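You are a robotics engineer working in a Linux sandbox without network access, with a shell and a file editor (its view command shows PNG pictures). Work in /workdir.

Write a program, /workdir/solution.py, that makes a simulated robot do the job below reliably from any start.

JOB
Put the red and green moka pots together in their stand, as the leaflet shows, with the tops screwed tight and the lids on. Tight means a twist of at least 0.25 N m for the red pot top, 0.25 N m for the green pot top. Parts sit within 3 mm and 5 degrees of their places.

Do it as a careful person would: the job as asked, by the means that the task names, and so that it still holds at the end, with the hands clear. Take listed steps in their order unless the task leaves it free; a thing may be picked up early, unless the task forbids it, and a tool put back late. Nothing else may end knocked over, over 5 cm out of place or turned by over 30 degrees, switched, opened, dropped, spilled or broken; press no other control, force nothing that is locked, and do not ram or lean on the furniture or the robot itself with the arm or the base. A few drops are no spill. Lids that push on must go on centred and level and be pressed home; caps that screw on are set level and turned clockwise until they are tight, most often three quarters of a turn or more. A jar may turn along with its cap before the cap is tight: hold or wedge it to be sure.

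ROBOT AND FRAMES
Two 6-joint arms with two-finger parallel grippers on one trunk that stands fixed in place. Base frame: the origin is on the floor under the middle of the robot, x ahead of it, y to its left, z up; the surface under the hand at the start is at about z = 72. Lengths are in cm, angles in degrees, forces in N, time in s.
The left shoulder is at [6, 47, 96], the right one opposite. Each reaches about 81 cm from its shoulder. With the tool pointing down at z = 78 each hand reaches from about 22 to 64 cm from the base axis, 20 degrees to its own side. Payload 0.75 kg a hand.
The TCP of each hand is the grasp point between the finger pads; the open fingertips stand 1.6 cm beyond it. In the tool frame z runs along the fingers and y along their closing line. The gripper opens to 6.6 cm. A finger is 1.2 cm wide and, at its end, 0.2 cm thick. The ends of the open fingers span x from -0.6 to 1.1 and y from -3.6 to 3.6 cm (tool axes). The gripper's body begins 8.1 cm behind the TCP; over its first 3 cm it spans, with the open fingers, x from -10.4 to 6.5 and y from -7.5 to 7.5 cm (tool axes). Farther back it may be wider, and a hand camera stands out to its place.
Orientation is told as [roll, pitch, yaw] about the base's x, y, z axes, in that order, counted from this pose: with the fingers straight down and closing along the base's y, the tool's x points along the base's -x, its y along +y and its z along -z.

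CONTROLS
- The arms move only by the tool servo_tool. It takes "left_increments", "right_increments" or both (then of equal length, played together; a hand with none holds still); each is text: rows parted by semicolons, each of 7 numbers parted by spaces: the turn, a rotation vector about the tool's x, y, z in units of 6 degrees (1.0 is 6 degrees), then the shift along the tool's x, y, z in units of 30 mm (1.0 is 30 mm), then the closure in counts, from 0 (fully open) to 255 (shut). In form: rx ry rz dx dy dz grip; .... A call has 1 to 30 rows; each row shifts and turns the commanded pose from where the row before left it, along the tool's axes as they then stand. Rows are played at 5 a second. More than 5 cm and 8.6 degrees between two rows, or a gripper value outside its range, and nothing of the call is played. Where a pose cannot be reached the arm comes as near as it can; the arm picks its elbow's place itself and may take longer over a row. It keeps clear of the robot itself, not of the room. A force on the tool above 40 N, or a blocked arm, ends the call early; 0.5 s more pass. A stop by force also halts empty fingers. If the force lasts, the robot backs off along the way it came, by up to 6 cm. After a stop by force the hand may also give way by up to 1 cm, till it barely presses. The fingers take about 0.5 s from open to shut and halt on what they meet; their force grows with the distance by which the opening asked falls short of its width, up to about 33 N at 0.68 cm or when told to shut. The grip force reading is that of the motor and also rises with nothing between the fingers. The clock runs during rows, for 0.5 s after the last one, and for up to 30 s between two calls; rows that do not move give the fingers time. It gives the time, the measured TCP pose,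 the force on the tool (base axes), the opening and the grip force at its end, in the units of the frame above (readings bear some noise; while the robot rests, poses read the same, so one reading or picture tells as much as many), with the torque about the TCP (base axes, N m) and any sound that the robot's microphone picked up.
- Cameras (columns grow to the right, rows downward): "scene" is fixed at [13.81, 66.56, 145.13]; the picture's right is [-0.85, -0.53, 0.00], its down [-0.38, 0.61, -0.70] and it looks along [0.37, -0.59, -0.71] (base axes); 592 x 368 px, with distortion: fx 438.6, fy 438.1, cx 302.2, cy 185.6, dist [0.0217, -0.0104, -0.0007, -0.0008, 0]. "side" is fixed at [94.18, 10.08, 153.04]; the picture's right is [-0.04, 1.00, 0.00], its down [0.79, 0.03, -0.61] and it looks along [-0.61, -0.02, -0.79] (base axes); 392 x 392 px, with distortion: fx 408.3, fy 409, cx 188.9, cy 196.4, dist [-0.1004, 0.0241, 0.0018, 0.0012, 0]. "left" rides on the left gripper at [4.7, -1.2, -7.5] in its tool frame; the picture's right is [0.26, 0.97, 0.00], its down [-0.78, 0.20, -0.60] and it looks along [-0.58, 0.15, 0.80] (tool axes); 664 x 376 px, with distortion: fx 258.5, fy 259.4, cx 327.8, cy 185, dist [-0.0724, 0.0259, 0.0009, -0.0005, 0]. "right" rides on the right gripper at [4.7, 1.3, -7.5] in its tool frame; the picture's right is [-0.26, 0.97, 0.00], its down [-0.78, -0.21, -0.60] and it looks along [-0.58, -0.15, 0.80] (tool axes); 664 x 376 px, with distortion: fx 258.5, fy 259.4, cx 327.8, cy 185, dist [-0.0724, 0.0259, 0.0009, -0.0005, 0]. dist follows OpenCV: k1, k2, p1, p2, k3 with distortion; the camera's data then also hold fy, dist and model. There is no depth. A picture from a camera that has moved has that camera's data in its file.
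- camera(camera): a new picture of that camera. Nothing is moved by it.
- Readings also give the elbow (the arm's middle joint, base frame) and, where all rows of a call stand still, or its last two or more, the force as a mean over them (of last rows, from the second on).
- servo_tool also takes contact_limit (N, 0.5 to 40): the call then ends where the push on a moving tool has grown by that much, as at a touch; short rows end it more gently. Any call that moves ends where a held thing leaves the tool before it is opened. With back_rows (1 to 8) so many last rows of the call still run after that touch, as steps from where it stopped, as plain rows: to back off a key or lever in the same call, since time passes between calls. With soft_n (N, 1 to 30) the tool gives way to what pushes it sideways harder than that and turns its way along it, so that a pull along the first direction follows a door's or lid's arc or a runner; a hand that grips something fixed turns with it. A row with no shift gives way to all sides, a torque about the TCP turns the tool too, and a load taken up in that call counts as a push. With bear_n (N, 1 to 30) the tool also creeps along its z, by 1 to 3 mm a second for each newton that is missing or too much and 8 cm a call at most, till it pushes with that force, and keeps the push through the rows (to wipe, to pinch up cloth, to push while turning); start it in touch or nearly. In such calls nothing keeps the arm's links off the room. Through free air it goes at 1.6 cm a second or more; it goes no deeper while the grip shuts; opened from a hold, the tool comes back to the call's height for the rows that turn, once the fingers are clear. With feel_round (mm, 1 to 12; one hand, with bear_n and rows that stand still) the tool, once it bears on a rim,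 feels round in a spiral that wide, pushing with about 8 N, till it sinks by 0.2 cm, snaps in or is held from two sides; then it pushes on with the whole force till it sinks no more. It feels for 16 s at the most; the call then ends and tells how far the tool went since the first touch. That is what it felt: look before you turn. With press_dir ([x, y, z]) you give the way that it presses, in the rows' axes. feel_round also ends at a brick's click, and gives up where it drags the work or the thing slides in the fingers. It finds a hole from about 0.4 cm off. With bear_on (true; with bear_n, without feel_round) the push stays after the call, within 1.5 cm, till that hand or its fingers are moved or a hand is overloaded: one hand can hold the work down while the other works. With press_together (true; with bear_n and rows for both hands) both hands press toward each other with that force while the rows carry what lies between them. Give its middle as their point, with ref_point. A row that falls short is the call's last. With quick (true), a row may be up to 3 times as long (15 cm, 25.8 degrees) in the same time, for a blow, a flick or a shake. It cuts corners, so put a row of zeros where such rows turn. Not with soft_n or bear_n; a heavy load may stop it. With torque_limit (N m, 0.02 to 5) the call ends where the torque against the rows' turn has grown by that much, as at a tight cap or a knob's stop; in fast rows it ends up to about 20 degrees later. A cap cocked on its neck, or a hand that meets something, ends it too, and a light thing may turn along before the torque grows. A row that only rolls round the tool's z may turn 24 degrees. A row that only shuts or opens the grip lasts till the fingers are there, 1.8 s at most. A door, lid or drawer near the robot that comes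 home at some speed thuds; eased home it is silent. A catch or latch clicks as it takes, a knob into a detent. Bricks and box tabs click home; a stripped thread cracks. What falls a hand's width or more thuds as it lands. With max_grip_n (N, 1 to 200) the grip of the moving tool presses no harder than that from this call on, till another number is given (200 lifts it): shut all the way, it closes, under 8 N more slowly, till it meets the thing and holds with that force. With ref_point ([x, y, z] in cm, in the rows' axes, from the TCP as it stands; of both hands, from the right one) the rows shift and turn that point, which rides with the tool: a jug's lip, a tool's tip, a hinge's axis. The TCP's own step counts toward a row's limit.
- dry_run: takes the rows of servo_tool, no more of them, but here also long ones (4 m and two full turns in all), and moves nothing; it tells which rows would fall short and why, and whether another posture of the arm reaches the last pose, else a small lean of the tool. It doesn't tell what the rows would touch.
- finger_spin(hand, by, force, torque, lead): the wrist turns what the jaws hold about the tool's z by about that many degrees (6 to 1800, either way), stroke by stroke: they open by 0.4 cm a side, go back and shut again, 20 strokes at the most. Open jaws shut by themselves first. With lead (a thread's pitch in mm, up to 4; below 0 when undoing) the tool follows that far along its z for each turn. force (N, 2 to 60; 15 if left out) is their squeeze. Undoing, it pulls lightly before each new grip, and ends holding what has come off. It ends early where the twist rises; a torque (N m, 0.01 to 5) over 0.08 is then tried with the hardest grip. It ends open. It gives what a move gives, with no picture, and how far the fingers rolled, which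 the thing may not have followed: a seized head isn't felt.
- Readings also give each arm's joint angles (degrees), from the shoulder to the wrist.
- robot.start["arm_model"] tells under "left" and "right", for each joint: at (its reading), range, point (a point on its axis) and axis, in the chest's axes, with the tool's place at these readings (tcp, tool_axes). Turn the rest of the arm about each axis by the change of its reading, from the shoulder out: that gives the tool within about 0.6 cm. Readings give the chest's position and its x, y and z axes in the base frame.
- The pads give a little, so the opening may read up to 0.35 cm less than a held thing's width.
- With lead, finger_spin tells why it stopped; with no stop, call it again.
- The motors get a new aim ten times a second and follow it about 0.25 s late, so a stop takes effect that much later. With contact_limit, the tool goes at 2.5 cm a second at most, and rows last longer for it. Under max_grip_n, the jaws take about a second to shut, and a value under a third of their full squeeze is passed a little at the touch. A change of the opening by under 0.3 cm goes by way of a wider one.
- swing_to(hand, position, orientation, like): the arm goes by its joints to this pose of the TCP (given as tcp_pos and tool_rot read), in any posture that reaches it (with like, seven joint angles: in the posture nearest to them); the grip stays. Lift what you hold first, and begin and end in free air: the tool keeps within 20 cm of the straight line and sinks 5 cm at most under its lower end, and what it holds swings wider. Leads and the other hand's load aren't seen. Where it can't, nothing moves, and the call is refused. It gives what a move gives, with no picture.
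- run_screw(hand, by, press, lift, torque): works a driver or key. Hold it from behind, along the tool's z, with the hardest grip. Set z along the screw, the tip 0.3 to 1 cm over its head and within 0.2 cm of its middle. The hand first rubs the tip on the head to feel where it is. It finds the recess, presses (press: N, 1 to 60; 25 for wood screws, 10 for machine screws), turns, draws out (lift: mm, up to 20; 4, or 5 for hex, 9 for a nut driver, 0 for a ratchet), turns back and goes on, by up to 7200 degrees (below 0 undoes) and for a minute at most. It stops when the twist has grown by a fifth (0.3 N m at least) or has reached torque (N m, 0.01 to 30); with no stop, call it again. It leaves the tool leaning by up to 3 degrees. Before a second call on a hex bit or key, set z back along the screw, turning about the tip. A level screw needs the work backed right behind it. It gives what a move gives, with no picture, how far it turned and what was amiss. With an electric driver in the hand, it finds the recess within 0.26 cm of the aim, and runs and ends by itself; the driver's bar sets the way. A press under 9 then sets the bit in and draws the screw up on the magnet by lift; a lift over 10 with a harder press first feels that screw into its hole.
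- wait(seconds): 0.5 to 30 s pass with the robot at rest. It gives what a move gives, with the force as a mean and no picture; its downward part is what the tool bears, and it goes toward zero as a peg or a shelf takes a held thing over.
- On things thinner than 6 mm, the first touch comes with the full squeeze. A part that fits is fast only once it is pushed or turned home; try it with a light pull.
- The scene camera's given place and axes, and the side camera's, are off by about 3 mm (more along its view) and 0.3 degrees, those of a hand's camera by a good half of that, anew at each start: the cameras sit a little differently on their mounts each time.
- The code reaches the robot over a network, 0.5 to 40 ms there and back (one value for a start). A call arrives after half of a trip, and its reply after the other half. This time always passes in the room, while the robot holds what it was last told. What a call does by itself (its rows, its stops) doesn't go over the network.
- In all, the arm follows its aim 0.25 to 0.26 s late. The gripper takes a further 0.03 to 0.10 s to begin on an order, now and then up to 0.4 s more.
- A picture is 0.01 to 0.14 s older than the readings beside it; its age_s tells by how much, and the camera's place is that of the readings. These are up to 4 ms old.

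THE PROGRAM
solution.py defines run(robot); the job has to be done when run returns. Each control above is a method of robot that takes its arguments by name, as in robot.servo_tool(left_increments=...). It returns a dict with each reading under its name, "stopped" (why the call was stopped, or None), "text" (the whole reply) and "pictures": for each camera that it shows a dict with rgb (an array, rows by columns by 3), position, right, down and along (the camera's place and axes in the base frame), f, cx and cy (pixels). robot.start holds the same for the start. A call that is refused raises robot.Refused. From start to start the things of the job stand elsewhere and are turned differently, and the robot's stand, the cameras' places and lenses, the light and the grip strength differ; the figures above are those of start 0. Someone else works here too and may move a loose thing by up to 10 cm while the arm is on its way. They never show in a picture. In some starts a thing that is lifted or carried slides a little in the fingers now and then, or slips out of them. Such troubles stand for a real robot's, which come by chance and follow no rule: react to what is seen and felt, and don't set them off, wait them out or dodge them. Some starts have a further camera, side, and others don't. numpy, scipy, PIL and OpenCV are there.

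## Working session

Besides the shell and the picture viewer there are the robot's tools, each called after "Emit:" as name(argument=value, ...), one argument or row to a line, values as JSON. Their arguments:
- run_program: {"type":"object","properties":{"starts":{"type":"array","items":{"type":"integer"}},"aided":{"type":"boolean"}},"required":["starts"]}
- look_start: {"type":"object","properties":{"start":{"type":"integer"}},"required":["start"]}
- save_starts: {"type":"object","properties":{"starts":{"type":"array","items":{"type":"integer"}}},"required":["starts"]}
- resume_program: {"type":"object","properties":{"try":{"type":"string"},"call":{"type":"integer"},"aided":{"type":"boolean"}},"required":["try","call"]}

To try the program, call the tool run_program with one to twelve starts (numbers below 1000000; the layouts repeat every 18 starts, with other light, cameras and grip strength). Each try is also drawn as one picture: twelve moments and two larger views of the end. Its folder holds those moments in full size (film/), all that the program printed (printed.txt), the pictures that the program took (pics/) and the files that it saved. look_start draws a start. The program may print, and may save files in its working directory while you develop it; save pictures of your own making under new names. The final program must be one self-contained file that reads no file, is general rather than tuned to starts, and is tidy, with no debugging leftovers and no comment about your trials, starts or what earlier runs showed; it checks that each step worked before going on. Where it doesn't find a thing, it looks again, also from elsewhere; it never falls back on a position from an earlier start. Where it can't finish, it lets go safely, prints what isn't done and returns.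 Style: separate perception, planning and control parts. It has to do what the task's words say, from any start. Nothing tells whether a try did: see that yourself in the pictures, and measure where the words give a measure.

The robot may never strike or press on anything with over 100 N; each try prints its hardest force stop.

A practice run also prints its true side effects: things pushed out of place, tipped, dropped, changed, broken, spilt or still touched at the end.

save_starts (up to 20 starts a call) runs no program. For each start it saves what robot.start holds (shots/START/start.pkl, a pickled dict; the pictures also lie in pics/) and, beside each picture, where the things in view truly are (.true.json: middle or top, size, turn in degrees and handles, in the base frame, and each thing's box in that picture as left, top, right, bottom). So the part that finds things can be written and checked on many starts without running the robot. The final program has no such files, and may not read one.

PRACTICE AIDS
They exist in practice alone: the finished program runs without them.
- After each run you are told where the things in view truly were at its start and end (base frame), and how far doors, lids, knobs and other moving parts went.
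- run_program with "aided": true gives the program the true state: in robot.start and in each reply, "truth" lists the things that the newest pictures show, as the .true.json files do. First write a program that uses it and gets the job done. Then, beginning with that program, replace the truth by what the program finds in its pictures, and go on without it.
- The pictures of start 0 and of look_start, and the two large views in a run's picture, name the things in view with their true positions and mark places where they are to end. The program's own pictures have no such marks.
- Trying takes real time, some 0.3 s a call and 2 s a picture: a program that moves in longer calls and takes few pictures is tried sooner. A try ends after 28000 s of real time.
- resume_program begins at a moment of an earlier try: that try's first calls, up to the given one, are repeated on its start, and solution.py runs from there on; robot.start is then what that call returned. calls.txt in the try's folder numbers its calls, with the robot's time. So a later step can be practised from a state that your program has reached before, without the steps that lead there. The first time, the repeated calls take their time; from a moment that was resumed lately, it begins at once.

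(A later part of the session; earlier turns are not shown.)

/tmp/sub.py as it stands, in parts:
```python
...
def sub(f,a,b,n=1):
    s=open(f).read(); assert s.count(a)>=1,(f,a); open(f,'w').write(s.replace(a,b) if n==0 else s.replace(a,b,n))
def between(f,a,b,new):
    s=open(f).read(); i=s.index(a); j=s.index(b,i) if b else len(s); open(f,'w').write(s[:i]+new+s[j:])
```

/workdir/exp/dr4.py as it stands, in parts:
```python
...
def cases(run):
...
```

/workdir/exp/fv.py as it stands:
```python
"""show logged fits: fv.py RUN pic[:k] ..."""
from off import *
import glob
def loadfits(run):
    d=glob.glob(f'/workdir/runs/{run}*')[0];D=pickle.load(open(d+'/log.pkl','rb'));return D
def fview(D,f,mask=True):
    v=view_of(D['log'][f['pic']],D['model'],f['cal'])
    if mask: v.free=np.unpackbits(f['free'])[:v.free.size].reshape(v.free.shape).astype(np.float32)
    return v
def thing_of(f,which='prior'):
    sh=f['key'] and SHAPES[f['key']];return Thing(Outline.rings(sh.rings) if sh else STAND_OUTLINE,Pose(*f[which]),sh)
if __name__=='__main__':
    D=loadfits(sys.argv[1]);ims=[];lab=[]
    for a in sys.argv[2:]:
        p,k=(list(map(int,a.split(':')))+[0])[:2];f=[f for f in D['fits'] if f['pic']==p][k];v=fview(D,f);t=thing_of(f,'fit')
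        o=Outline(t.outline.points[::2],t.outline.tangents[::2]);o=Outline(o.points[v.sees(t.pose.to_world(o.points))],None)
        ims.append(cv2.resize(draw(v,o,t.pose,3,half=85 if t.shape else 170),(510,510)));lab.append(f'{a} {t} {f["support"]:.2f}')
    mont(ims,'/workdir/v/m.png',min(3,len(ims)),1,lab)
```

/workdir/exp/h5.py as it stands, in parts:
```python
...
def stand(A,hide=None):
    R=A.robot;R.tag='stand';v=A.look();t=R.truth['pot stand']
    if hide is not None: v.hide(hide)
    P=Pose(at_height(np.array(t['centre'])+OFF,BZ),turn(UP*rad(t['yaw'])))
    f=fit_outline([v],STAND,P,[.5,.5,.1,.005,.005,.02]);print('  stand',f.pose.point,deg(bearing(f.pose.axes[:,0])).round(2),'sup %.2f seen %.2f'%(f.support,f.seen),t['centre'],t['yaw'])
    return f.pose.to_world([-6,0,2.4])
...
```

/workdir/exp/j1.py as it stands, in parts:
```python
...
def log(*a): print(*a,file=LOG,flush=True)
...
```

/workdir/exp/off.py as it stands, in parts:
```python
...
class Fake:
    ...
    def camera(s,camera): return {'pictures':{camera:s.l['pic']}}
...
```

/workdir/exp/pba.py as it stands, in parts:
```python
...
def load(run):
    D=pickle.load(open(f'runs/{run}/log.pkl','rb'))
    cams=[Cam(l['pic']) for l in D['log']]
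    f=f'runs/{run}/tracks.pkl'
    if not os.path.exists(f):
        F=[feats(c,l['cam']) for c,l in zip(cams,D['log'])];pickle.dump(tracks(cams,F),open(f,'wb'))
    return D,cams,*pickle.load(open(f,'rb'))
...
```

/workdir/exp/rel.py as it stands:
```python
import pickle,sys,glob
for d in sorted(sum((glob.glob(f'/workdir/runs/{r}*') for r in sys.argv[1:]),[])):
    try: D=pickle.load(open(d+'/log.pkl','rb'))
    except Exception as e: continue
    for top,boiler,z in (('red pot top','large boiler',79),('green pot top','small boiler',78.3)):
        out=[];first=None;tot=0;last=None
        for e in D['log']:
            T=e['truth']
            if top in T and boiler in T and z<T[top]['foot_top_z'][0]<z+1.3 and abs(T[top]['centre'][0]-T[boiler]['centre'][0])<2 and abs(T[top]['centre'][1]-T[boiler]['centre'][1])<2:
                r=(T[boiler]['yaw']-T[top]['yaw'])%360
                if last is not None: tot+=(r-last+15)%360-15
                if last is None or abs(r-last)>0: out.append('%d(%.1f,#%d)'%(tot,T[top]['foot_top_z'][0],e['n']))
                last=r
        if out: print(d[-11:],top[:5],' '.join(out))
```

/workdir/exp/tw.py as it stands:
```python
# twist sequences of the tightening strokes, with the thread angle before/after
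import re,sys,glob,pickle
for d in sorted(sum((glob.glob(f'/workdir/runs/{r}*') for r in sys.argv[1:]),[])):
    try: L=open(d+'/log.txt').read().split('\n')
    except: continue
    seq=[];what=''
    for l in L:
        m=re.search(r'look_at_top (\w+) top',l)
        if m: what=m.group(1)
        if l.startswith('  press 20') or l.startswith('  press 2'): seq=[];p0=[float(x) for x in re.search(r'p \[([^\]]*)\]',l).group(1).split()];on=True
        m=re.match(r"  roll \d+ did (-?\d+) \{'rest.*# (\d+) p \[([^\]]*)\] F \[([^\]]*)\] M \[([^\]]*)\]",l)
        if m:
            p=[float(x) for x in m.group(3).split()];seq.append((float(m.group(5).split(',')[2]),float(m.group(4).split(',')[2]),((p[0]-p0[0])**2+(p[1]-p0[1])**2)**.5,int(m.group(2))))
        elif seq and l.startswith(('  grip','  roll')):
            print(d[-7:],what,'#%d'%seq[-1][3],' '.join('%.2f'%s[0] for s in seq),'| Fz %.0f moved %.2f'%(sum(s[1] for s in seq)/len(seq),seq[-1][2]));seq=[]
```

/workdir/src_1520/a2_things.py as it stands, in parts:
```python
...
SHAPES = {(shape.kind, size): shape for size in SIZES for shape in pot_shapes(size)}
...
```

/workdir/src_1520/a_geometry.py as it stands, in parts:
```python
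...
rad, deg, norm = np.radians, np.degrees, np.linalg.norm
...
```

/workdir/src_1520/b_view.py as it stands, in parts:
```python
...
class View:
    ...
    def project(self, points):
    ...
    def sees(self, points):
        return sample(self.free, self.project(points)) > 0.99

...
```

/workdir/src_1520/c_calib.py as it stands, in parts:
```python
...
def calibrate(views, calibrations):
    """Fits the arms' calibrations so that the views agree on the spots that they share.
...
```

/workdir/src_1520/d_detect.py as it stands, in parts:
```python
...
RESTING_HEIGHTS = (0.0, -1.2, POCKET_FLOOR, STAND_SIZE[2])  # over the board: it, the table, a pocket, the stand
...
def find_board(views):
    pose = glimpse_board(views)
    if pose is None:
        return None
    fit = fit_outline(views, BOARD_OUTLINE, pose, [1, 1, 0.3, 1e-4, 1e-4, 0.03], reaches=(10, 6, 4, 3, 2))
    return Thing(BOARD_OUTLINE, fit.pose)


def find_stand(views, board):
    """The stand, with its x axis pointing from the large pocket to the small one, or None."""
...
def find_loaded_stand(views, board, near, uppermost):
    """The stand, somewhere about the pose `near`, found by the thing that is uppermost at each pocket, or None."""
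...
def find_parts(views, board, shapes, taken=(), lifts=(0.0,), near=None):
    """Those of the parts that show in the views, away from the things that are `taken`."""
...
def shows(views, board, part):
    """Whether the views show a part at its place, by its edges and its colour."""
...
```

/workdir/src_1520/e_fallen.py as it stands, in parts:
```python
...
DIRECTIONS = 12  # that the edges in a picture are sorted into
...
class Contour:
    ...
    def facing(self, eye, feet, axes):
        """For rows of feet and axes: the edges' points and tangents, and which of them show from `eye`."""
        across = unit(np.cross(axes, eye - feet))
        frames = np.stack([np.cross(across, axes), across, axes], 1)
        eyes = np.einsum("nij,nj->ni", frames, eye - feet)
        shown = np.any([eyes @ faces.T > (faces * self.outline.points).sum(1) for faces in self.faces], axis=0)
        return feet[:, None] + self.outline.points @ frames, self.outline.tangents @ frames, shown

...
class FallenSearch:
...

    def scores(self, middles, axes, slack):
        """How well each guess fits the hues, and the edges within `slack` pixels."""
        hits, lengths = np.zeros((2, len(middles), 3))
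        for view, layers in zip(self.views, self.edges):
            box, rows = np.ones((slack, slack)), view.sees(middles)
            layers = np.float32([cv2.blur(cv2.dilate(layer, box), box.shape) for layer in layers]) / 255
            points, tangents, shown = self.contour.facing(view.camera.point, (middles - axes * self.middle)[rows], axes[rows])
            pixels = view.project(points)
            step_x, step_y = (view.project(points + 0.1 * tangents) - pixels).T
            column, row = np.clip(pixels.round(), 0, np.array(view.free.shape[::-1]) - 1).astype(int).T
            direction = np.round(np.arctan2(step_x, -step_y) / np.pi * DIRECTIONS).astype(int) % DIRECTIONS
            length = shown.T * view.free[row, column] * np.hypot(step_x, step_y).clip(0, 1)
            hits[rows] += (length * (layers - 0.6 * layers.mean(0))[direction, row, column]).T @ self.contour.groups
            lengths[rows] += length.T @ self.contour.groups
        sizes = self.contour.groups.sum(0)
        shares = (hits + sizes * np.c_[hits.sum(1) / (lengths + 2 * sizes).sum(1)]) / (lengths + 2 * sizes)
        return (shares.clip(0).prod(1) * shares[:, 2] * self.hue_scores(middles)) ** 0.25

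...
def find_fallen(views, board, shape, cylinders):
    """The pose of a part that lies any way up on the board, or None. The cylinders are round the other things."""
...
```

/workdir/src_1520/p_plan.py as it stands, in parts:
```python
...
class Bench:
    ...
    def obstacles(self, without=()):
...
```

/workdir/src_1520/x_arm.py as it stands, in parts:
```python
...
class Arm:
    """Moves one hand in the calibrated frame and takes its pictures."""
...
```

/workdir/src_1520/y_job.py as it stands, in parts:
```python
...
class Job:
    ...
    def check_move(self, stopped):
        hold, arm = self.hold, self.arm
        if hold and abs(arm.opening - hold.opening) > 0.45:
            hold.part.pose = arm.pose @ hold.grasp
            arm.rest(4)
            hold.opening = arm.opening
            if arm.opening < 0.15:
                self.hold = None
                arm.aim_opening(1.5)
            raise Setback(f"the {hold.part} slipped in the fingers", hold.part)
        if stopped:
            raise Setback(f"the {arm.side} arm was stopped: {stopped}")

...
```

```bash
cd /workdir; ls runs/037_start141; sed -n '/pick large funnel/,$p' runs/037_start141/log.txt | cut -c1-230; tail -2 runs/037_start141/calls.txt | cut -c1-200; dmesg 2>/dev/null | tail -5; cat /sys/fs/cgroup/memory.events /sys/fs/cgroup/memory.peak /sys/fs/cgroup/memory.max 2>/dev/null; free -m; python3 exp/tw.py 037 | cut -c1-250 | tail -30
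```

```text
calls.txt
film
film.png
log.txt
pics
printed.txt
solution.py
trace.txt
pick large funnel left lean 0 yaw -32 cost 0.0 spot None 
  [30 #172] pick/pick_upright large funnel [49.24 20.38 73.58] d [ 0.03  0.01 -0.01] tilt [-0.1  0.1] sup 0.81 seen 1.00  | true [49.1 20.6 73.2] off [ 0.14 -0.22  0.38] t0 y68.0
  settle True 1 [-0.09 -0.01 -1.42] [ 0.18 -0.09 -0.43]
  sink left 0.07 5 [-0.03  0.14] p [49.29 20.23 79.98] F [3.0, -1.4, 4.5] M [0.07, 0.28, 0.03] w 6.22 0.1
  grip (0.0, 15) p [49.37 20.2  79.91] F [-0.7, -0.2, 4.9] M [-0.17, -0.18, 0.01] w 4.6 12.7 
  [31 #181] measure_hold/measure_hold large funnel [49.32 20.54 73.58] d [0.09 0.16 0.  ] tilt [-0.8 -3.3] sup 0.68 seen 0.79  | true [49.1 20.5 73.1] off [0.22 0.04 0.48] t1 y68.0
    grasp [0.28 0.27 6.33] [-1.6 -3.3]
  rise 6 [-0.01 -0.01  2.13] stopped in row 1 (left hand): the held thing left the tool; the commanded pose is now the measured one
!! SETBACK 1 the large funnel slipped in the fingers | lost large funnel
  [32 #190] measure_hold/measure_hold large funnel [51.   36.06 76.29] d [ 0.43 -0.47 -0.78] tilt [-0.6  0.7] sup 0.18 seen 0.47 NONE | true [53.2 18.6 71. ] off [-2.2  17.46  5.29] t65 y-72.0
    grasp [0.28 0.27 6.33] [-1.6 -3.3]
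  settle True 8 [-0.01  0.01 -1.9 ] [ 0.08  0.1  -0.02]
  sink left -0.06 21 [0.14 0.03] p [50.27 36.93 79.17] F [-2.2, 0.8, 4.1] M [0.03, 0.27, 0.03] w 0.0 16.8
  grip (1.6,) p [50.26 36.98 79.1 ] F [-0.6, 0.0, 2.8] M [-0.06, 0.01, 0.01] w 1.61 0.1 
  rise 4 [-0.18  0.05  0.84] 
  [33 #228] set_down_upright/let_go large funnel [50.93 36.41 73.48] d [ 0.8  -0.45 -0.01] tilt [0.1 0.1] sup 0.10 seen 0.51 NONE | true [53.2 18.6 71. ] off [-2.27 17.81  2.48] t65 y-72.0
!! SETBACK 2 the large funnel didn't stay where it was put | lost large funnel
  locate large funnel False 4 pics to 38 [50.13 36.86 73.5 ] ([53.2, 18.6, 74.7], 65)
  locate large funnel False 22 pics to 60 [50.13 36.86 73.5 ] ([53.2, 18.6, 74.7], 65)
  locate_fallen large funnel True 26 pics to 60 [53.27 18.33 75.  ] tilt 65 ([53.2, 18.6, 74.7], 65)
== step at call 282 t 323 real 234
pick large funnel left lean -78 yaw 170 cost 55.5 spot [28.28 32.94 73.49] RIGHTS hand tilt 17 stance 66
  settle True 1 [-0.1   0.01 -3.95] [ 0.    0.11 -0.35]
  sink left 0.00 11 [ 0.07 -0.15] p [54.83 16.99 77.07] F [-6.7, 3.6, 3.8] M [0.15, 0.28, -0.12] w 6.2 0.1
  grip (0.0, 20) p [54.89 16.96 77.02] F [-1.4, 0.5, 4.7] M [0.15, 0.29, -0.07] w 4.67 20.8 
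  rise 5 [ 0.07 -0.03  1.78] 
== step at call 304 t 361 real 252
  settle True 7 [-0.03  0.04 -1.82] [ 0.05  0.01 -0.08]
  sink left 0.79 22 [-0.07 -0.03] p [26.52 34.04 76.84] F [-0.6, 2.6, 9.8] M [-0.11, -0.19, 0.07] w 4.67 21.2
  grip (6.6,) p [26.43 34.17 76.81] F [4.1, -3.3, -1.7] M [0.09, 0.16, 0.05] w 6.56 0.0 
  locate large funnel False 4 pics to 66 [30.38 31.66 73.77] ([28.3, 33.2, 74.7], 65)
  locate large funnel False 22 pics to 88 [30.38 31.66 73.77] ([28.3, 33.2, 74.7], 65)
391 487.8 s servo_tool
392 487.8 s camera
               total        used        free      shared  buff/cache   available
Mem:            3984         359        3471          13         390        3625
Swap:              0           0           0
tart136 large #629 0.13 0.22 0.29 0.42 0.40 0.58 0.44 | Fz 28 moved 0.49
tart136 small #971 0.22 0.23 0.19 0.31 0.31 0.39 0.36 0.45 0.48 | Fz 22 moved 0.37
tart140 large #869 0.31 0.19 0.34 0.40 0.38 0.44 0.51 | Fz 25 moved 0.55
tart140 small #1169 0.32 0.30 0.43 0.37 0.38 0.48 0.48 | Fz 25 moved 0.33
tart142 large #671 0.33 0.40 0.39 0.38 0.32 0.45 0.51 | Fz 20 moved 0.29
tart142 small #927 0.13 0.27 0.43 0.38 0.35 0.26 0.24 0.29 0.25 0.20 0.21 0.21 0.19 | Fz 25 moved 0.54
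tart142 small #973 0.49 0.39 0.47 0.42 0.48 0.51 0.47 | Fz 25 moved 0.40
tart143 large #641 0.38 0.41 0.39 0.35 0.54 0.55 0.51 | Fz 22 moved 0.42
tart143 small #871 0.34 0.39 0.47 0.43 0.33 0.41 0.39 0.40 0.34 0.47 0.48 | Fz 26 moved 0.38
tart144 large #818 0.26 0.36 0.46 0.49 0.47 0.35 0.37 0.47 0.54 | Fz 20 moved 0.40
tart144 small #1061 0.21 0.23 0.31 0.29 0.35 0.30 0.28 0.41 0.34 0.30 0.42 0.42 0.38 | Fz 23 moved 0.76
tart144 small #1117 0.45 0.38 0.31 0.29 0.47 0.41 0.27 0.31 0.32 0.31 0.26 0.37 0.38 | Fz 24 moved 0.69
tart144 small #1159 0.26 0.18 0.34 0.45 0.66 0.72 | Fz 24 moved 0.62
tart145 large #624 0.27 0.37 0.41 0.45 0.47 0.62 0.58 | Fz 21 moved 0.29
tart145 small #860 0.31 0.31 0.36 0.27 0.42 0.43 0.40 0.39 0.37 0.34 0.33 0.50 0.46 | Fz 24 moved 0.65
tart146 large #630 0.20 0.32 0.28 0.24 0.25 0.39 0.47 0.53 | Fz 25 moved 0.43
tart146 small #864 0.23 0.29 0.31 0.23 0.45 0.35 0.29 0.29 0.40 0.29 0.28 0.36 0.41 | Fz 25 moved 0.67
tart146 small #911 0.35 0.27 0.33 0.38 0.49 0.36 0.42 | Fz 22 moved 0.38
tart147 large #637 0.06 0.17 0.17 0.32 0.39 0.38 0.38 0.25 0.20 0.37 0.26 0.12 0.24 | Fz 23 moved 0.52
tart147 large #686 0.32 0.41 0.30 0.45 0.39 0.37 0.50 | Fz 21 moved 0.46
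tart147 small #959 0.27 0.15 0.28 0.31 0.36 0.34 0.41 0.33 0.44 0.37 0.36 0.41 0.46 | Fz 26 moved 0.42
tart147 small #1011 0.12 0.23 0.37 0.43 0.34 0.36 0.34 0.43 0.27 0.14 0.20 0.14 0.07 | Fz 25 moved 0.72
tart147 small #1056 0.14 0.39 0.34 0.32 0.52 0.40 0.56 | Fz 22 moved 0.48
tart148 large #674 0.18 0.37 0.40 0.35 0.37 0.38 0.53 | Fz 25 moved 0.42
tart148 small #909 0.28 0.31 0.39 0.48 0.49 0.37 0.52 | Fz 27 moved 0.30
tart149 large #697 0.16 0.24 0.37 0.29 0.40 0.35 0.30 0.44 0.56 | Fz 25 moved 0.39
tart149 small #930 0.15 0.24 0.37 0.41 0.23 0.25 0.34 0.36 0.39 0.46 -0.01 | Fz 24 moved 0.36
tart149 small #976 0.37 0.46 0.37 0.33 0.62 0.40 0.31 | Fz 26 moved 0.35
tart150 large #684 0.30 0.38 0.49 0.52 0.47 0.39 0.44 | Fz 24 moved 0.33
tart150 small #929 0.13 0.17 0.26 0.31 0.39 0.31 0.34 0.44 0.36 0.46 0.45 | Fz 26 moved 0.48
```

```bash
cd /workdir/exp; cat > mem.py <<'E'
from dr4 import *
import tracemalloc
x=next(cases('035_start122'));sh=SHAPES[x['key']];b=x['bench']
tracemalloc.start()
def M(t): c,p=tracemalloc.get_traced_memory();print(t,c>>20,p>>20,'%.1f'%time.process_time());tracemalloc.reset_peak()
V=x['V'](x['ids']);M('views')
D=pickle.load(open('/workdir/runs/035_start122/log.pkl','rb'));rd=dict(D['log'][0]['read'],arm_model=D['model']);del D;M('x')
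V2=x['V'](range(22));calibrate(V2,{s:Arm(None,rd,s).calibration for s in('left','right')});del V2;M('calibrate (+views)')
find_board(V);M('board');find_stand(V,x['board']);M('stand')
find_parts(V,x['board'],list(SHAPES.values()));M('all parts')
find_parts(V,x['board'],[sh,SHAPES['funnel','small']],[],RESTING_HEIGHTS);M('parts')
find_loaded_stand(V,x['board'],b.stand.pose,[b.stand,b.stand]);M('loaded')
print(find_fallen(V,x['board'],sh,b.obstacles([b.stand,b.parts[sh]]).cylinders).point);M('fallen')
E
python3 mem.py; cat > slip.py <<'E'
import re,glob,collections,sys,numpy as np
N=collections.Counter();L=collections.defaultdict(list)
for d in sorted(d for p in sys.argv[1:] for d in glob.glob('/workdir/runs/%s*/log.txt'%p)):
    g=None;n=d.split('/')[3][9:];prev=''
    for l in open(d):
        m=re.match(r'pick \w+ (\w+)',l)
        if m: k=m[1];g=None
        m=re.match(r'    grasp \[(.*?)\]',l)
        if m:
            p=np.array(m[1].split(),float)
            if g is None: N[k]+=1
            elif np.linalg.norm(p-g)>.25: L[k].append('%s:%.1f'%(n,(p-g)[2]))
            g=p
        if 'slipped in' in l: L[k].append(n+':OUT'+('(rise)' if prev.startswith('  rise') else ''))
        prev=l
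for k in N: print(k,N[k],*L[k])
E
python3 slip.py 027 028 029 030 031 033 037
```

```text
views 99 101 0.8
x 99 152 0.8
calibrate (+views) 99 194 4.5
board 173 185 4.9
stand 173 201 5.7
all parts 173 265 12.1
parts 173 247 15.5
loaded 173 307 15.9
[53.05 31.81 73.69]
fallen 173 731 34.5
boiler 133 74:OUT 74:OUT 87:OUT 100:0.0 110:0.0 113:OUT
funnel 128 87:0.3 91:0.2 107:0.2 115:0.0 118:OUT(rise) 141:OUT(rise) 147:0.3 149:0.0
gasket 135 110:-0.0 136:0.1 144:-0.2 144:0.3
plate 125 78:0.3 78:0.3 78:0.3 79:0.2
top 142 99:0.2 100:OUT 100:0.1 103:0.1 117:OUT 136:-0.2
lid 115 87:0.4 105:0.5 119:0.6 145:0.6 145:-0.1
```

```bash
cd /workdir; python3 - <<'E'
import sys;sys.path.insert(0,'exp')
from sub import *
f='src/e_fallen.py'
between(f,'    def scores(self, middles, axes, slack):','        sizes = self.contour','''    def edge_hits(self, view, layers, middles, axes):
        """For each guess and each group of its edges: how much lies on edges of the view, and how much shows."""
        points, tangents, shown = self.contour.facing(view.camera.point, middles - axes * self.middle, axes)
        pixels = view.project(points)
        step_x, step_y = (view.project(points + 0.1 * tangents) - pixels).T
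        column, row = np.clip(pixels.round(), 0, np.array(view.free.shape[::-1]) - 1).astype(int).T
        direction = np.round(np.arctan2(step_x, -step_y) / np.pi * DIRECTIONS).astype(int) % DIRECTIONS
        length = shown.T * view.free[row, column] * np.hypot(step_x, step_y).clip(0, 1)
        return np.array([(length * layers[direction, row, column]).T, length.T]) @ self.contour.groups

    def scores(self, middles, axes, slack):
        """How well each guess fits the hues, and the edges within `slack` pixels."""
        sums, box = np.zeros((2, len(middles), 3)), np.ones((slack, slack))
        for view, layers in zip(self.views, self.edges):
            layers = np.float32([cv2.blur(cv2.dilate(layer, box), box.shape) for layer in layers]) / 255
            layers -= 0.6 * layers.mean(0)
            seen = np.flatnonzero(view.sees(middles))
            for rows in np.array_split(seen, len(seen) // 500 + 1):
                sums[:, rows] += self.edge_hits(view, layers, middles[rows], axes[rows])
        hits, lengths = sums
''')
sub('src/y_job.py','if arm.opening < 0.15:','if arm.opening < 0.55:')
E
grep -n 'left the tool' -A2 runs/037_start141/trace.txt | cut -c1-200; cd exp; python3 mem.py | tail -3; cd ..; sed -n '/pick large gasket/,/pick small gasket/p' runs/037_start140/log.txt | grep -v '==\|rise' | cut -c1-200; echo;  sed -n '/pick small gasket/,/pick large plate/p' runs/037_start144/log.txt | grep -v '==\|rise' | cut -c1-200
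```

```text
155:187 servo_tool left rows 1 {} p [49.3, 20.41, 81.64] rot [1.3, 0.1, -36.2] F [1.9, -0.9, 0.2] M [0.12, 0.14, 0.0] w 2.24 0.2 ['stopped in row 1 (left hand): the held thing left the tool; the comma
156:188 servo_tool left rows 4 {} p [49.29, 20.41, 81.64] rot [1.3, 0.1, -36.2] F [5.0, -2.8, 0.8] M [0.17, 0.21, -0.02] w 0.27 0.2 ['stopped in row 1 (left hand): the held thing left the tool; the co
157-189 servo_tool left rows 17 {} p [50.48, 36.84, 83.02] rot [-2.3, -1.8, -17.5] F [2.8, -0.3, 4.0] M [0.12, 0.27, -0.01] w 0.0 16.4 []
158-191 servo_tool left rows 8 {} p [50.25, 37.29, 81.47] rot [-2.0, -0.9, -17.4] F [3.2, -1.5, 3.4] M [0.08, 0.26, -0.03] w 0.0 16.7 []
loaded 173 307 16.8
[53.05 31.81 73.69]
fallen 173 302 28.2
pick large gasket left lean 3 yaw -51 cost 0.1 spot None 
  [49 #323] pick/pick_upright large gasket [34.09 12.13 73.22] d [ 0.03 -0.03  0.02] tilt [-0.3 -0.1] sup 0.87 seen 1.00  | true [34.  12.5 73.2] off [ 0.09 -0.37  0.02] t0 y-90.0
  settle True 1 [-0.02 -0.08 -1.31] [-0.02 -0.02 -0.13]
  sink left -0.02 5 [ 0.1  -0.02] p [33.98 12.16 75.01] F [-4.0, 3.1, 2.3] M [-0.05, -0.07, 0.0] w 6.54 0.1
  grip (0.0, 18) p [34.   12.22 74.97] F [-4.8, 6.9, 3.0] M [-0.15, -0.21, -0.04] w 5.23 16.8 
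  [50 #332] measure_hold/measure_hold large gasket [34.09 12.17 73.25] d [-0.    0.04  0.03] tilt [ 0.3 -0.6] sup 0.80 seen 0.85  | true [34.  12.5 73.2] off [ 0.09 -0.33  0.05] t0 y-90.0
    grasp [-0.01  0.03  1.72] [-3.4 -0. ]
  [51 #337] measure_hold/measure_hold large gasket [44.78  1.6  82.55] d [-0.03  0.01 -0.01] tilt [ 0.2 -0.5] sup 0.72 seen 0.84  | true [44.8  2.  82.5] off [-0.02 -0.4   0.05] t0 y-84.0
    grasp [0.01 0.01 1.74] [-3.3  0.2]
  [51 #337] line_up/measure_base large funnel [45.87  6.95 75.75] d [-0.03  0.05  0.06] tilt [0. 0.] sup 0.77 seen 1.00  | true [45.8  7.4 75.7] off [ 0.07 -0.45  0.05] t0 y145.0
  settle True 4 [ 0.05 -0.03 -0.86] [-0.42 -0.32  0.1 ]
  sink left 0.85 10 [-0.18  0.08] p [45.97  6.92 82.58] F [8.5, -9.5, 7.4] M [0.2, 0.1, 0.0] w 5.22 16.9
  press 8.0 1 p [45.96  6.92 82.56] F [-4.4, 2.9, 11.5] M [-0.18, -0.3, -0.11] w 5.22 16.9 tilt 3.7
  grip (6.6,) p [46.07  7.02 82.61] F [8.0, -8.7, 1.6] M [0.13, 0.16, 0.01] w 6.63 0.2 
  [52 #361] put_in_place/let_go large gasket [46.15  6.97 80.79] d [0.09 0.11 0.2 ] tilt [ 3.7 -2.8] sup 0.70 seen 1.00  | true [46.1  7.4 80.4] off [ 0.05 -0.43  0.39] t6 y-83.0
!! SETBACK 1 the large gasket doesn't sit right | lost None
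pick large gasket left lean 3 yaw -45 cost 0.1 spot None 
  [53 #363] pick/pick_upright large gasket [46.13  6.99 80.81] d [-0.02  0.02  0.01] tilt [ 4.4 -3.1] sup 0.73 seen 1.00  | true [46.1  7.4 80.4] off [ 0.03 -0.41  0.41] t6 y-83.0
  settle True 1 [-0.09 -0.01 -1.59] [-0.1  -0.12 -0.1 ]
  sink left -0.12 5 [-0.07  0.  ] p [46.23  6.97 82.5 ] F [3.7, -4.8, 3.1] M [0.19, 0.1, -0.02] w 6.63 0.1
  grip (0.0, 18) p [46.1   6.97 82.34] F [0.5, -1.7, 3.4] M [0.21, 0.18, 0.0] w 5.24 16.2 
  [54 #372] measure_hold/measure_hold large gasket [46.15  7.02 80.92] d [0.02 0.03 0.11] tilt [ 3.6 -4.4] sup 0.68 seen 0.83  | true [46.1  7.4 80.5] off [ 0.05 -0.38  0.42] t6 y-82.0
    grasp [0.07 0.07 1.43] [-8.3 -0.7]
  [55 #378] measure_hold/measure_hold large gasket [44.86  1.77 83.02] d [-0.01  0.    0.02] tilt [ 0.4 -1.1] sup 0.65 seen 0.83  | true [44.8  2.2 82.8] off [ 0.06 -0.43  0.22] t1 y-82.0
    grasp [0.08 0.06 1.4 ] [-8.6 -0.7]
  [55 #378] line_up/measure_base large funnel [45.88  7.13 75.78] d [0.   0.18 0.09] tilt [ 0. -0.] sup 0.72 seen 1.00  | true [45.8  7.6 75.7] off [ 0.08 -0.47  0.08] t0 y145.0
  settle True 4 [ 0.04  0.03 -1.25] [-0.36 -0.11  0.11]
  sink left 1.17 8 [-0.08  0.04] p [45.83  7.15 82.56] F [-3.6, 0.9, 7.5] M [0.24, 0.15, 0.09] w 5.24 15.9
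!! SETBACK 2 the large gasket didn't go in | lost None
  [56 #397] measure_hold/measure_hold large gasket [37.61  6.84 76.7 ] d [-0.06 -0.03  0.07] tilt [ 0.  -1.2] sup 0.67 seen 0.83  | true [37.6  7.2 76.5] off [ 0.01 -0.36  0.2 ] t1 y-50.0
    grasp [0.13 0.02 1.33] [-9.5 -1.4]
  settle True 3 [ 0.02 -0.06 -1.09] [-0.23 -0.07 -0.09]
  sink left 1.06 8 [ 0.04 -0.02] p [36.94  6.83 74.98] F [-1.8, 2.9, 8.6] M [0.37, 0.18, 0.15] w 5.24 15.8
  grip (6.6,) p [37.28  7.13 74.99] F [1.8, -3.5, 0.2] M [0.23, 0.1, 0.03] w 6.6 0.0 
  [57 #417] set_down_upright/let_go large gasket [37.41  7.09 73.2 ] d [0.38 0.3  0.01] tilt [ 0.1 -0.1] sup 0.79 seen 1.00  | true [37.4  7.5 73.2] off [ 0.01 -0.41 -0.  ] t0 y-49.0
pick large funnel left lean 3 yaw -45 cost 0.0 spot None 
  [58 #419] pick/pick_upright large funnel [45.9   7.03 75.71] d [ 0.02 -0.1   0.02] tilt [-0.1  0.2] sup 0.72 seen 1.00  | true [45.8  7.5 75.7] off [ 0.1  -0.47  0.01] t0 y143.0
pick large gasket left lean 3 yaw -12 cost 0.3 spot None 
  [59 #421] pick/pick_upright large gasket [37.42  7.1  73.25] d [0.02 0.   0.05] tilt [-0.1 -0.2] sup 0.86 seen 1.00  | true [37.4  7.5 73.2] off [ 0.02 -0.4   0.05] t0 y-49.0
  settle True 6 [ 0.07  0.04 -1.44] [ 0.21 -0.07  0.26]
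  sink left 0.06 6 [-0.12  0.1 ] p [37.52  7.   75.12] F [-2.4, 3.4, 2.3] M [0.02, 0.03, 0.07] w 6.6 0.0
  grip (0.0, 18) p [37.43  7.04 75.09] F [-7.2, 8.7, 3.4] M [-0.29, -0.05, 0.03] w 5.24 16.1 
  [60 #436] measure_hold/measure_hold large gasket [37.38  7.08 73.3 ] d [-0.04 -0.02  0.05] tilt [ 0.8 -0.4] sup 0.72 seen 0.85  | true [37.4  7.4 73.2] off [-0.02 -0.32  0.1 ] t0 y-49.0
    grasp [0.15 0.03 1.79] [-3.9 -0.3]
  [61 #442] measure_hold/measure_hold large gasket [44.44  1.6  82.53] d [ 0.04 -0.03 -0.09] tilt [-0.4 -0.8] sup 0.67 seen 0.85  | true [44.4  2.  82.5] off [ 0.04 -0.4   0.03] t1 y-83.0
    grasp [0.11 0.03 1.88] [-3.6 -0.4]
  [61 #442] line_up/measure_base large funnel [45.88  7.06 75.75] d [-0.01  0.02  0.05] tilt [ 0. -0.] sup 0.80 seen 1.00  | true [45.8  7.5 75.7] off [ 0.08 -0.44  0.05] t0 y143.0
  settle True 3 [-0.05  0.02 -1.19] [-0.05 -0.16  0.03]
  sink left 0.63 11 [-0.11  0.13] p [45.98  6.93 82.5 ] F [-6.2, 4.0, 11.4] M [0.22, 0.26, 0.05] w 5.24 16.4
  press 8.0 0 p [45.98  6.93 82.5 ] F [-6.2, 4.0, 11.4] M [0.22, 0.26, 0.05] w 5.24 16.4 tilt 3.8
  grip (6.6,) p [46.17  6.89 82.5 ] F [5.0, -5.0, 1.2] M [0.13, 0.19, 0.02] w 6.61 0.0 
  [62 #466] put_in_place/let_go large gasket [45.99  7.14 80.63] d [-0.01  0.2   0.04] tilt [-0.1 -0.3] sup 0.70 seen 1.00  | true [45.9  7.6 80.6] off [ 0.09 -0.46  0.03] t0 y-82.0
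pick small gasket left lean 0 yaw -43 cost 0.0 spot None 

pick small gasket left lean 3 yaw -11 cost 0.3 spot None 
  [46 #332] pick/pick_upright small gasket [33.06 13.71 73.26] d [-0.01 -0.01  0.09] tilt [-0.1  0.3] sup 0.92 seen 1.00  | true [33.3 13.5 73.2] off [-0.24  0.21  0.06] t0 y-90.0
  settle True 0 [-0.01  0.   -1.47] [-0.11  0.16  0.15]
  sink left 0.05 4 [ 0.03 -0.06] p [33.01 13.78 75.12] F [-1.0, 0.0, 2.5] M [0.17, 0.09, -0.06] w 6.01 0.0
  grip (0.0, 18) p [33.1  13.83 75.06] F [0.3, -1.2, 2.1] M [0.22, 0.1, -0.07] w 4.43 16.5 
  [47 #339] measure_hold/measure_hold small gasket [33.06 13.87 73.26] d [-0.    0.15  0.  ] tilt [0.6 0.1] sup 0.76 seen 0.82  | true [33.4 13.7 73.2] off [-0.34  0.17  0.06] t0 y-90.0
    grasp [0.15 0.03 1.79] [-3.8  0.4]
  [48 #344] measure_hold/measure_hold small gasket [40.5  -1.46 82.  ] d [-0.25  0.15  0.19] tilt [-4.7 -1.7] sup 0.57 seen 0.82  | true [40.9 -1.9 81.7] off [-0.4   0.44  0.3 ] t1 y-129.0
    grasp [ 0.42 -0.06  1.59] [-1.5 -3.5]
  [48 #344] line_up/measure_base small funnel [42.33  3.68 75.64] d [-0.02  0.08 -0.01] tilt [-0.  0.] sup 0.49 seen 1.00  | true [42.5  3.4 75.7] off [-0.17  0.28 -0.06] t0 y36.0
  settle True 6 [ 0.01 -0.01 -1.24] [-0.41 -0.37  0.01]
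  sink left 1.10 8 [-0.08  0.03] p [42.77  3.47 81.84] F [-0.8, 1.5, 9.8] M [0.21, 0.27, -0.06] w 4.38 16.8
!! SETBACK 1 the small gasket didn't go in | lost None
  [49 #365] measure_hold/measure_hold small gasket [39.86 -0.33 81.94] d [ 0.12 -0.04 -0.31] tilt [ 1.6 -0.4] sup 0.67 seen 0.83  | true [40.2 -0.7 81.6] off [-0.34  0.37  0.34] t9 y-129.0
    grasp [0.31 0.02 1.9 ] [-2.1 -2. ]
  [49 #365] line_up/measure_base small funnel [42.31  3.72 75.61] d [-0.02  0.04 -0.05] tilt [0. 0.] sup 0.65 seen 0.93  | true [42.5  3.4 75.7] off [-0.19  0.32 -0.09] t0 y35.0
  settle True 7 [ 0.02 -0.06 -1.21] [-0.42 -0.29 -0.24]
  sink left 0.77 13 [-0.17  0.16] p [42.67  3.42 81.83] F [-0.5, -0.1, 9.9] M [-0.13, -0.06, 0.01] w 4.38 16.5
  press 8.0 2 p [42.67  3.43 81.8 ] F [5.8, -8.5, 14.7] M [0.13, 0.08, 0.0] w 4.38 16.5 tilt 3.1
  grip (5.9799999999999995,) p [42.76  3.46 81.95] F [-12.3, 13.1, 0.3] M [-0.2, -0.12, 0.05] w 6.0 0.0 
  [50 #397] put_in_place/let_go small gasket [42.58  3.49 80.01] d [ 0.09 -0.08  0.26] tilt [ 3.5 -2.6] sup 0.72 seen 1.00  | true [42.8  3.2 79.7] off [-0.22  0.29  0.31] t7 y-130.0
!! SETBACK 2 the small gasket doesn't sit right | lost None
pick small gasket left lean 3 yaw -50 cost 0.1 spot None 
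  [51 #399] pick/pick_upright small gasket [42.56  3.51 80.05] d [-0.01  0.02  0.04] tilt [ 3.8 -3. ] sup 0.74 seen 1.00  | true [42.8  3.2 79.7] off [-0.24  0.31  0.35] t7 y-130.0
  settle True 0 [-0.07 -0.04 -1.41] [-0.52  0.22  0.08]
  sink left 0.00 4 [ 0.01 -0.02] p [42.57  3.51 81.87] F [2.9, -4.3, 2.7] M [0.18, 0.05, -0.02] w 6.0 0.1
  grip (0.0, 18) p [42.53  3.52 81.65] F [5.4, -6.7, 4.9] M [0.14, 0.11, 0.06] w 4.4 16.5 
  [52 #406] measure_hold/measure_hold small gasket [42.53  3.56 80.03] d [-0.03  0.04 -0.02] tilt [ 4.4 -4.2] sup 0.71 seen 0.80  | true [42.8  3.2 79.7] off [-0.27  0.36  0.33] t7 y-129.0
    grasp [0.1  0.02 1.62] [-8.8  0.8]
  [53 #413] measure_hold/measure_hold small gasket [39.77 -0.47 82.12] d [0.   0.03 0.04] tilt [ 0.3 -0.8] sup 0.70 seen 0.80  | true [40.  -0.8 82. ] off [-0.23  0.33  0.12] t1 y-129.0
    grasp [0.12 0.05 1.57] [-9.4  1.1]
  [53 #413] line_up/measure_base small funnel [41.87  3.54 75.67] d [-0.45 -0.18  0.02] tilt [0. 0.] sup 0.35 seen 1.00 NONE | true [42.5  3.4 75.7] off [-0.63  0.14 -0.03] t0 y35.0
  [54 #415] measure_hold/measure_hold small gasket [48.63  8.79 82.86] d [-0.02  0.01  0.  ] tilt [ 0.1 -0.6] sup 0.72 seen 0.79  | true [48.9  8.4 82.8] off [-0.27  0.39  0.06] t0 y-129.0
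    grasp [0.14 0.04 1.57] [-9.3  1.1]
  [54 #415] line_up/measure_base small funnel [42.3   3.65 75.68] d [-0.01 -0.08  0.03] tilt [ 0. -0.] sup 0.75 seen 1.00  | true [42.5  3.4 75.7] off [-0.2   0.25 -0.02] t0 y35.0
  settle True 2 [-0.02  0.02 -1.48] [-0.47 -0.09  0.07]
  sink left 0.93 7 [-0.12  0.11] p [42.28  3.59 81.65] F [6.3, -7.4, 9.2] M [0.28, 0.1, 0.03] w 4.4 16.5
!! SETBACK 3 the small gasket didn't go in | lost None
  [55 #431] measure_hold/measure_hold small gasket [39.52 -0.33 82.08] d [-0.01  0.04  0.06] tilt [ 0.4 -4.9] sup 0.72 seen 0.80  | true [39.8 -0.7 81.8] off [-0.28  0.37  0.28] t4 y-129.0
    grasp [0.16 0.06 1.5 ] [-12.8  -1.1]
  [55 #431] line_up/measure_base small funnel [42.25  3.7  75.68] d [-0.05  0.05  0.03] tilt [-0.  0.] sup 0.41 seen 0.94 NONE | true [42.5  3.4 75.7] off [-0.25  0.3  -0.02] t0 y34.0
  [56 #433] measure_hold/measure_hold small gasket [48.62  8.82 82.93] d [ 0.01 -0.03  0.01] tilt [ 0.2 -4.1] sup 0.69 seen 0.80  | true [48.8  8.4 82.6] off [-0.18  0.42  0.33] t4 y-129.0
    grasp [0.13 0.05 1.5 ] [-12.4  -1. ]
  [56 #433] line_up/measure_base small funnel [42.26  3.58 75.66] d [-0.05 -0.06  0.01] tilt [ 0.  -0.1] sup 0.84 seen 1.00  | true [42.5  3.4 75.7] off [-0.24  0.18 -0.04] t0 y34.0
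  settle True 7 [ 0.02 -0.04 -1.24] [-0.3 -0.1  0.1]
  sink left 1.13 7 [-0.11  0.12] p [42.22  3.6  81.77] F [3.2, -4.0, 8.8] M [0.4, 0.05, 0.02] w 4.44 15.7
!! SETBACK 4 the small gasket didn't go in | lost None
  [57 #454] measure_hold/measure_hold small gasket [32.64  3.23 76.56] d [-0.   -0.01 -0.08] tilt [-0.2 -0.1] sup 0.61 seen 0.80  | true [32.9  3.  76.5] off [-0.26  0.23  0.06] t0 y-118.0
    grasp [0.14 0.04 1.58] [-12.6  -0.5]
  settle True 5 [-0.   -0.01 -1.31] [-0.2   0.22  0.01]
  sink left 0.78 16 [-0.11  0.24] p [32.09  3.03 74.9 ] F [-0.9, 1.4, 8.7] M [0.33, -0.14, 0.02] w 4.44 16.2
  grip (6.04,) p [32.47  3.42 74.89] F [-3.1, 7.3, 0.6] M [-0.21, -0.06, 0.03] w 6.0 0.1 
  [58 #483] set_down_upright/let_go small gasket [32.66  3.16 73.24] d [0.38 0.26 0.08] tilt [-0.3  0.2] sup 0.89 seen 1.00  | true [32.9  2.9 73.2] off [-0.24  0.26  0.04] t0 y-118.0
pick small funnel left lean 3 yaw -50 cost 0.0 spot None 
  [59 #485] pick/pick_upright small funnel [42.34  3.65 75.69] d [0.08 0.08 0.03] tilt [-0.6  0.3] sup 0.77 seen 1.00  | true [42.5  3.4 75.7] off [-0.16  0.25 -0.01] t0 y35.0
pick small gasket left lean 3 yaw -29 cost 0.2 spot None 
  [60 #487] pick/pick_upright small gasket [32.62  3.14 73.24] d [-0.04 -0.02  0.  ] tilt [0.1 0.4] sup 0.97 seen 1.00  | true [32.9  2.9 73.2] off [-0.28  0.24  0.04] t0 y-118.0
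  settle True 0 [-0.09 -0.07 -1.59] [-0.04  0.19  0.06]
  sink left -0.15 4 [ 0.24 -0.19] p [32.37  3.33 74.9 ] F [-4.5, 6.3, 2.3] M [-0.03, -0.11, -0.02] w 5.9 0.1
  grip (0.0, 18) p [32.34  3.27 74.79] F [0.5, -0.4, 4.7] M [0.28, 0.17, 0.06] w 4.4 16.0 
  [61 #494] measure_hold/measure_hold small gasket [32.68  3.16 73.28] d [0.06 0.01 0.04] tilt [ 0.6 -0.3] sup 0.80 seen 0.81  | true [32.9  2.9 73.2] off [-0.22  0.26  0.08] t0 y-118.0
    grasp [-0.29  0.05  1.52] [-3.1  0.2]
  [62 #499] measure_hold/measure_hold small gasket [40.6 -1.6 82. ] d [ 0.03 -0.01  0.03] tilt [-0.5 -0.9] sup 0.70 seen 0.81  | true [40.8 -1.9 81.9] off [-0.2  0.3  0.1] t1 y-140.0
    grasp [-0.32  0.07  1.49] [-2.9 -0.1]
  [62 #499] line_up/measure_base small funnel [42.36  3.68 75.62] d [ 0.07  0.   -0.03] tilt [0. 0.] sup 0.46 seen 1.00  | true [42.5  3.4 75.7] off [-0.14  0.28 -0.08] t0 y35.0
  settle True 8 [-0.03  0.03 -1.31] [-0.14 -0.09  0.  ]
  sink left 0.71 10 [-0.06  0.11] p [42.11  3.84 81.33] F [5.9, -8.0, 9.8] M [0.27, 0.05, -0.04] w 4.4 15.7
  press 8.0 2 p [42.09  3.86 81.32] F [-4.5, 4.1, 11.4] M [-0.11, -0.25, 0.04] w 4.4 15.7 tilt 3.1
  grip (6.0,) p [42.29  3.91 81.53] F [-3.1, 3.5, 1.0] M [-0.13, -0.06, -0.01] w 6.0 0.0 
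  [63 #528] put_in_place/let_go small gasket [42.27  3.59 79.87] d [-0.15  0.02  0.12] tilt [-0.3  0.1] sup 0.88 seen 1.00  | true [42.5  3.3 79.8] off [-0.23  0.29  0.07] t0 y-141.0
pick large plate left lean 0 yaw -25 cost 2.4 spot None 
```

```bash
cd /workdir; python3 exp/rel.py 037 2>&1 | cut -c1-200 | tail -26; sed -n '1,/pick large boiler/p' runs/037_start140/log.txt | cut -c1-200
```

```text
37_start136 red p 0(80.0,#514) 330(79.8,#556) 548(79.6,#595) 573(79.6,#650) 572(79.6,#990)
37_start136 green 0(79.2,#830) 325(79.0,#878) 541(78.8,#928) 571(78.8,#990) 570(78.8,#1036)
37_start140 red p 0(80.0,#700) 324(79.8,#758) 545(79.6,#813) 568(79.6,#890) 567(79.6,#941)
37_start140 green 0(79.2,#1062) 326(79.0,#1101) 544(78.8,#1138) 572(78.8,#1188)
37_start142 red p 0(80.0,#540) 327(79.8,#592) 547(79.6,#636) 569(79.6,#692) 568(79.6,#732)
37_start142 green 0(79.2,#813) 325(79.0,#852) 535(78.8,#887) 574(78.8,#944) 577(78.8,#993)
37_start143 red p 0(80.0,#524) 329(79.8,#567) 549(79.6,#608) 570(79.6,#662)
37_start143 green 0(79.2,#760) 291(79.0,#800) 556(78.8,#836) 575(78.8,#890)
37_start144 red p 0(80.0,#697) 327(79.8,#740) 553(79.6,#781) 572(79.6,#839)
37_start144 green 0(79.2,#943) 288(79.0,#993) 555(78.8,#1025) 577(78.8,#1078) 580(78.7,#1134) 582(78.7,#1179) 581(78.7,#1316)
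37_start145 red p 0(80.0,#508) 330(79.8,#550) 541(79.6,#590) 571(79.6,#645) 570(79.6,#684)
37_start145 green 0(79.2,#742) 281(79.0,#791) 554(78.8,#822) 576(78.8,#879) 575(78.8,#1037)
37_start146 red p 0(80.0,#511) 265(79.8,#556) 550(79.6,#595) 569(79.6,#651) 570(79.6,#688) 569(79.6,#880)
37_start146 green 0(79.2,#743) 284(79.0,#785) 552(78.8,#826) 576(78.8,#880) 578(78.7,#930) 579(78.7,#964) 578(78.7,#1005)
37_start147 red p 0(80.0,#511) 331(79.8,#553) 550(79.6,#594) 576(79.6,#656) 579(79.6,#709) 578(79.6,#1029) 579(79.6,#1077) 578(79.6,#1155)
37_start147 green 0(79.2,#852) 326(79.0,#890) 540(78.8,#923) 575(78.8,#976) 579(78.7,#1029) 581(78.7,#1077) 580(78.7,#1134) 581(78.7,#1192)
37_start148 red p 0(80.0,#552) 328(79.8,#597) 549(79.6,#638) 567(79.6,#695)
37_start148 green 0(79.2,#805) 221(79.0,#844) 547(78.8,#880) 572(78.8,#928)
37_start149 red p 0(80.0,#576) 326(79.8,#620) 544(79.6,#658) 571(79.6,#718)
37_start149 green 0(79.2,#812) 306(79.0,#856) 555(78.8,#894) 575(78.8,#946) 579(78.7,#997)
37_start150 red p 0(80.0,#565) 325(79.8,#607) 550(79.6,#649) 571(79.6,#705)
37_start150 green 0(79.2,#804) 328(79.0,#849) 543(78.8,#892) 574(78.8,#948)
== step at call 46 t 65 real 63
drag [-1.5  1.   0. ]
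  [22 #49] check_stand/measure_stand stand [47.68 11.46 73.21] d [ 0.02 -0.01  0.02] tilt [-0.  0.] sup 0.86 seen 0.76  | true [47.6 11.9 73.2] off [ 0.08 -0.44  0.01] t0 y86.0
  settle True 2 [ 0.02  0.13 -1.66] [ 0.01 -0.03  0.01]
  sink left 0.64 4 [-0.01  0.04] p [44.75 17.67 77.18] F [-1.6, -1.2, 13.6] M [0.26, 0.13, 0.13] w 2.91 0.1
  rise 3 [ 0.11 -0.02  0.79] 
!! SETBACK 1 the fingers met something on their way to the stand | lost None
== step at call 59 t 93 real 76
drag [-2.  1.  0.]
  [23 #61] check_stand/measure_stand stand [48.82 11.15 73.18] d [ 1.14 -0.31 -0.02] tilt [-0. -0.] sup 0.29 seen 0.72 NONE | true [49.6  9.7 73.2] off [-0.78  1.45 -0.02] t0 y87.0
!! SETBACK 2 the stand isn't where it was | lost stand
  locate stand True 4 pics to 28 [49.7   9.24 73.19] ([49.6, 9.7, 74.4], 0)
== step at call 70 t 110 real 86
drag [-3.5  3.5  0. ]
  [29 #72] check_stand/measure_stand stand [49.71  9.21 73.18] d [ 0.01 -0.03 -0.01] tilt [-0.1 -0. ] sup 0.86 seen 0.79  | true [49.6  9.7 73.2] off [ 0.11 -0.49 -0.02] t0 y87.0
  settle True 0 [-0.05 -0.1  -2.06] [-0.13  0.38 -0.  ]
  sink left -0.05 7 [0.09 0.05] p [46.6  15.38 76.49] F [-7.7, 5.8, 2.1] M [-0.1, -0.2, -0.05] w 2.99 0.1
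  grip (0.0, 20) p [46.62 15.41 76.47] F [-4.4, 3.2, 4.1] M [-0.1, -0.01, 0.04] w 1.49 17.0 
  grip (3.08,) p [43.18 19.2  76.5 ] F [-1.5, 0.7, -0.8] M [-0.14, -0.06, 0.04] w 3.06 0.1 
  rise 3 [0.09 0.06 0.99] 
  [30 #90] check_stand/measure_stand stand [46.18 12.93 73.18] d [ 0.03  0.25 -0.01] tilt [-0.1  0. ] sup 0.85 seen 0.79  | true [46.1 13.4 73.2] off [ 0.08 -0.47 -0.02] t0 y86.0
== step at call 90 t 136 real 101
pick large boiler left lean 0 yaw -31 cost 0.0 spot None 
```

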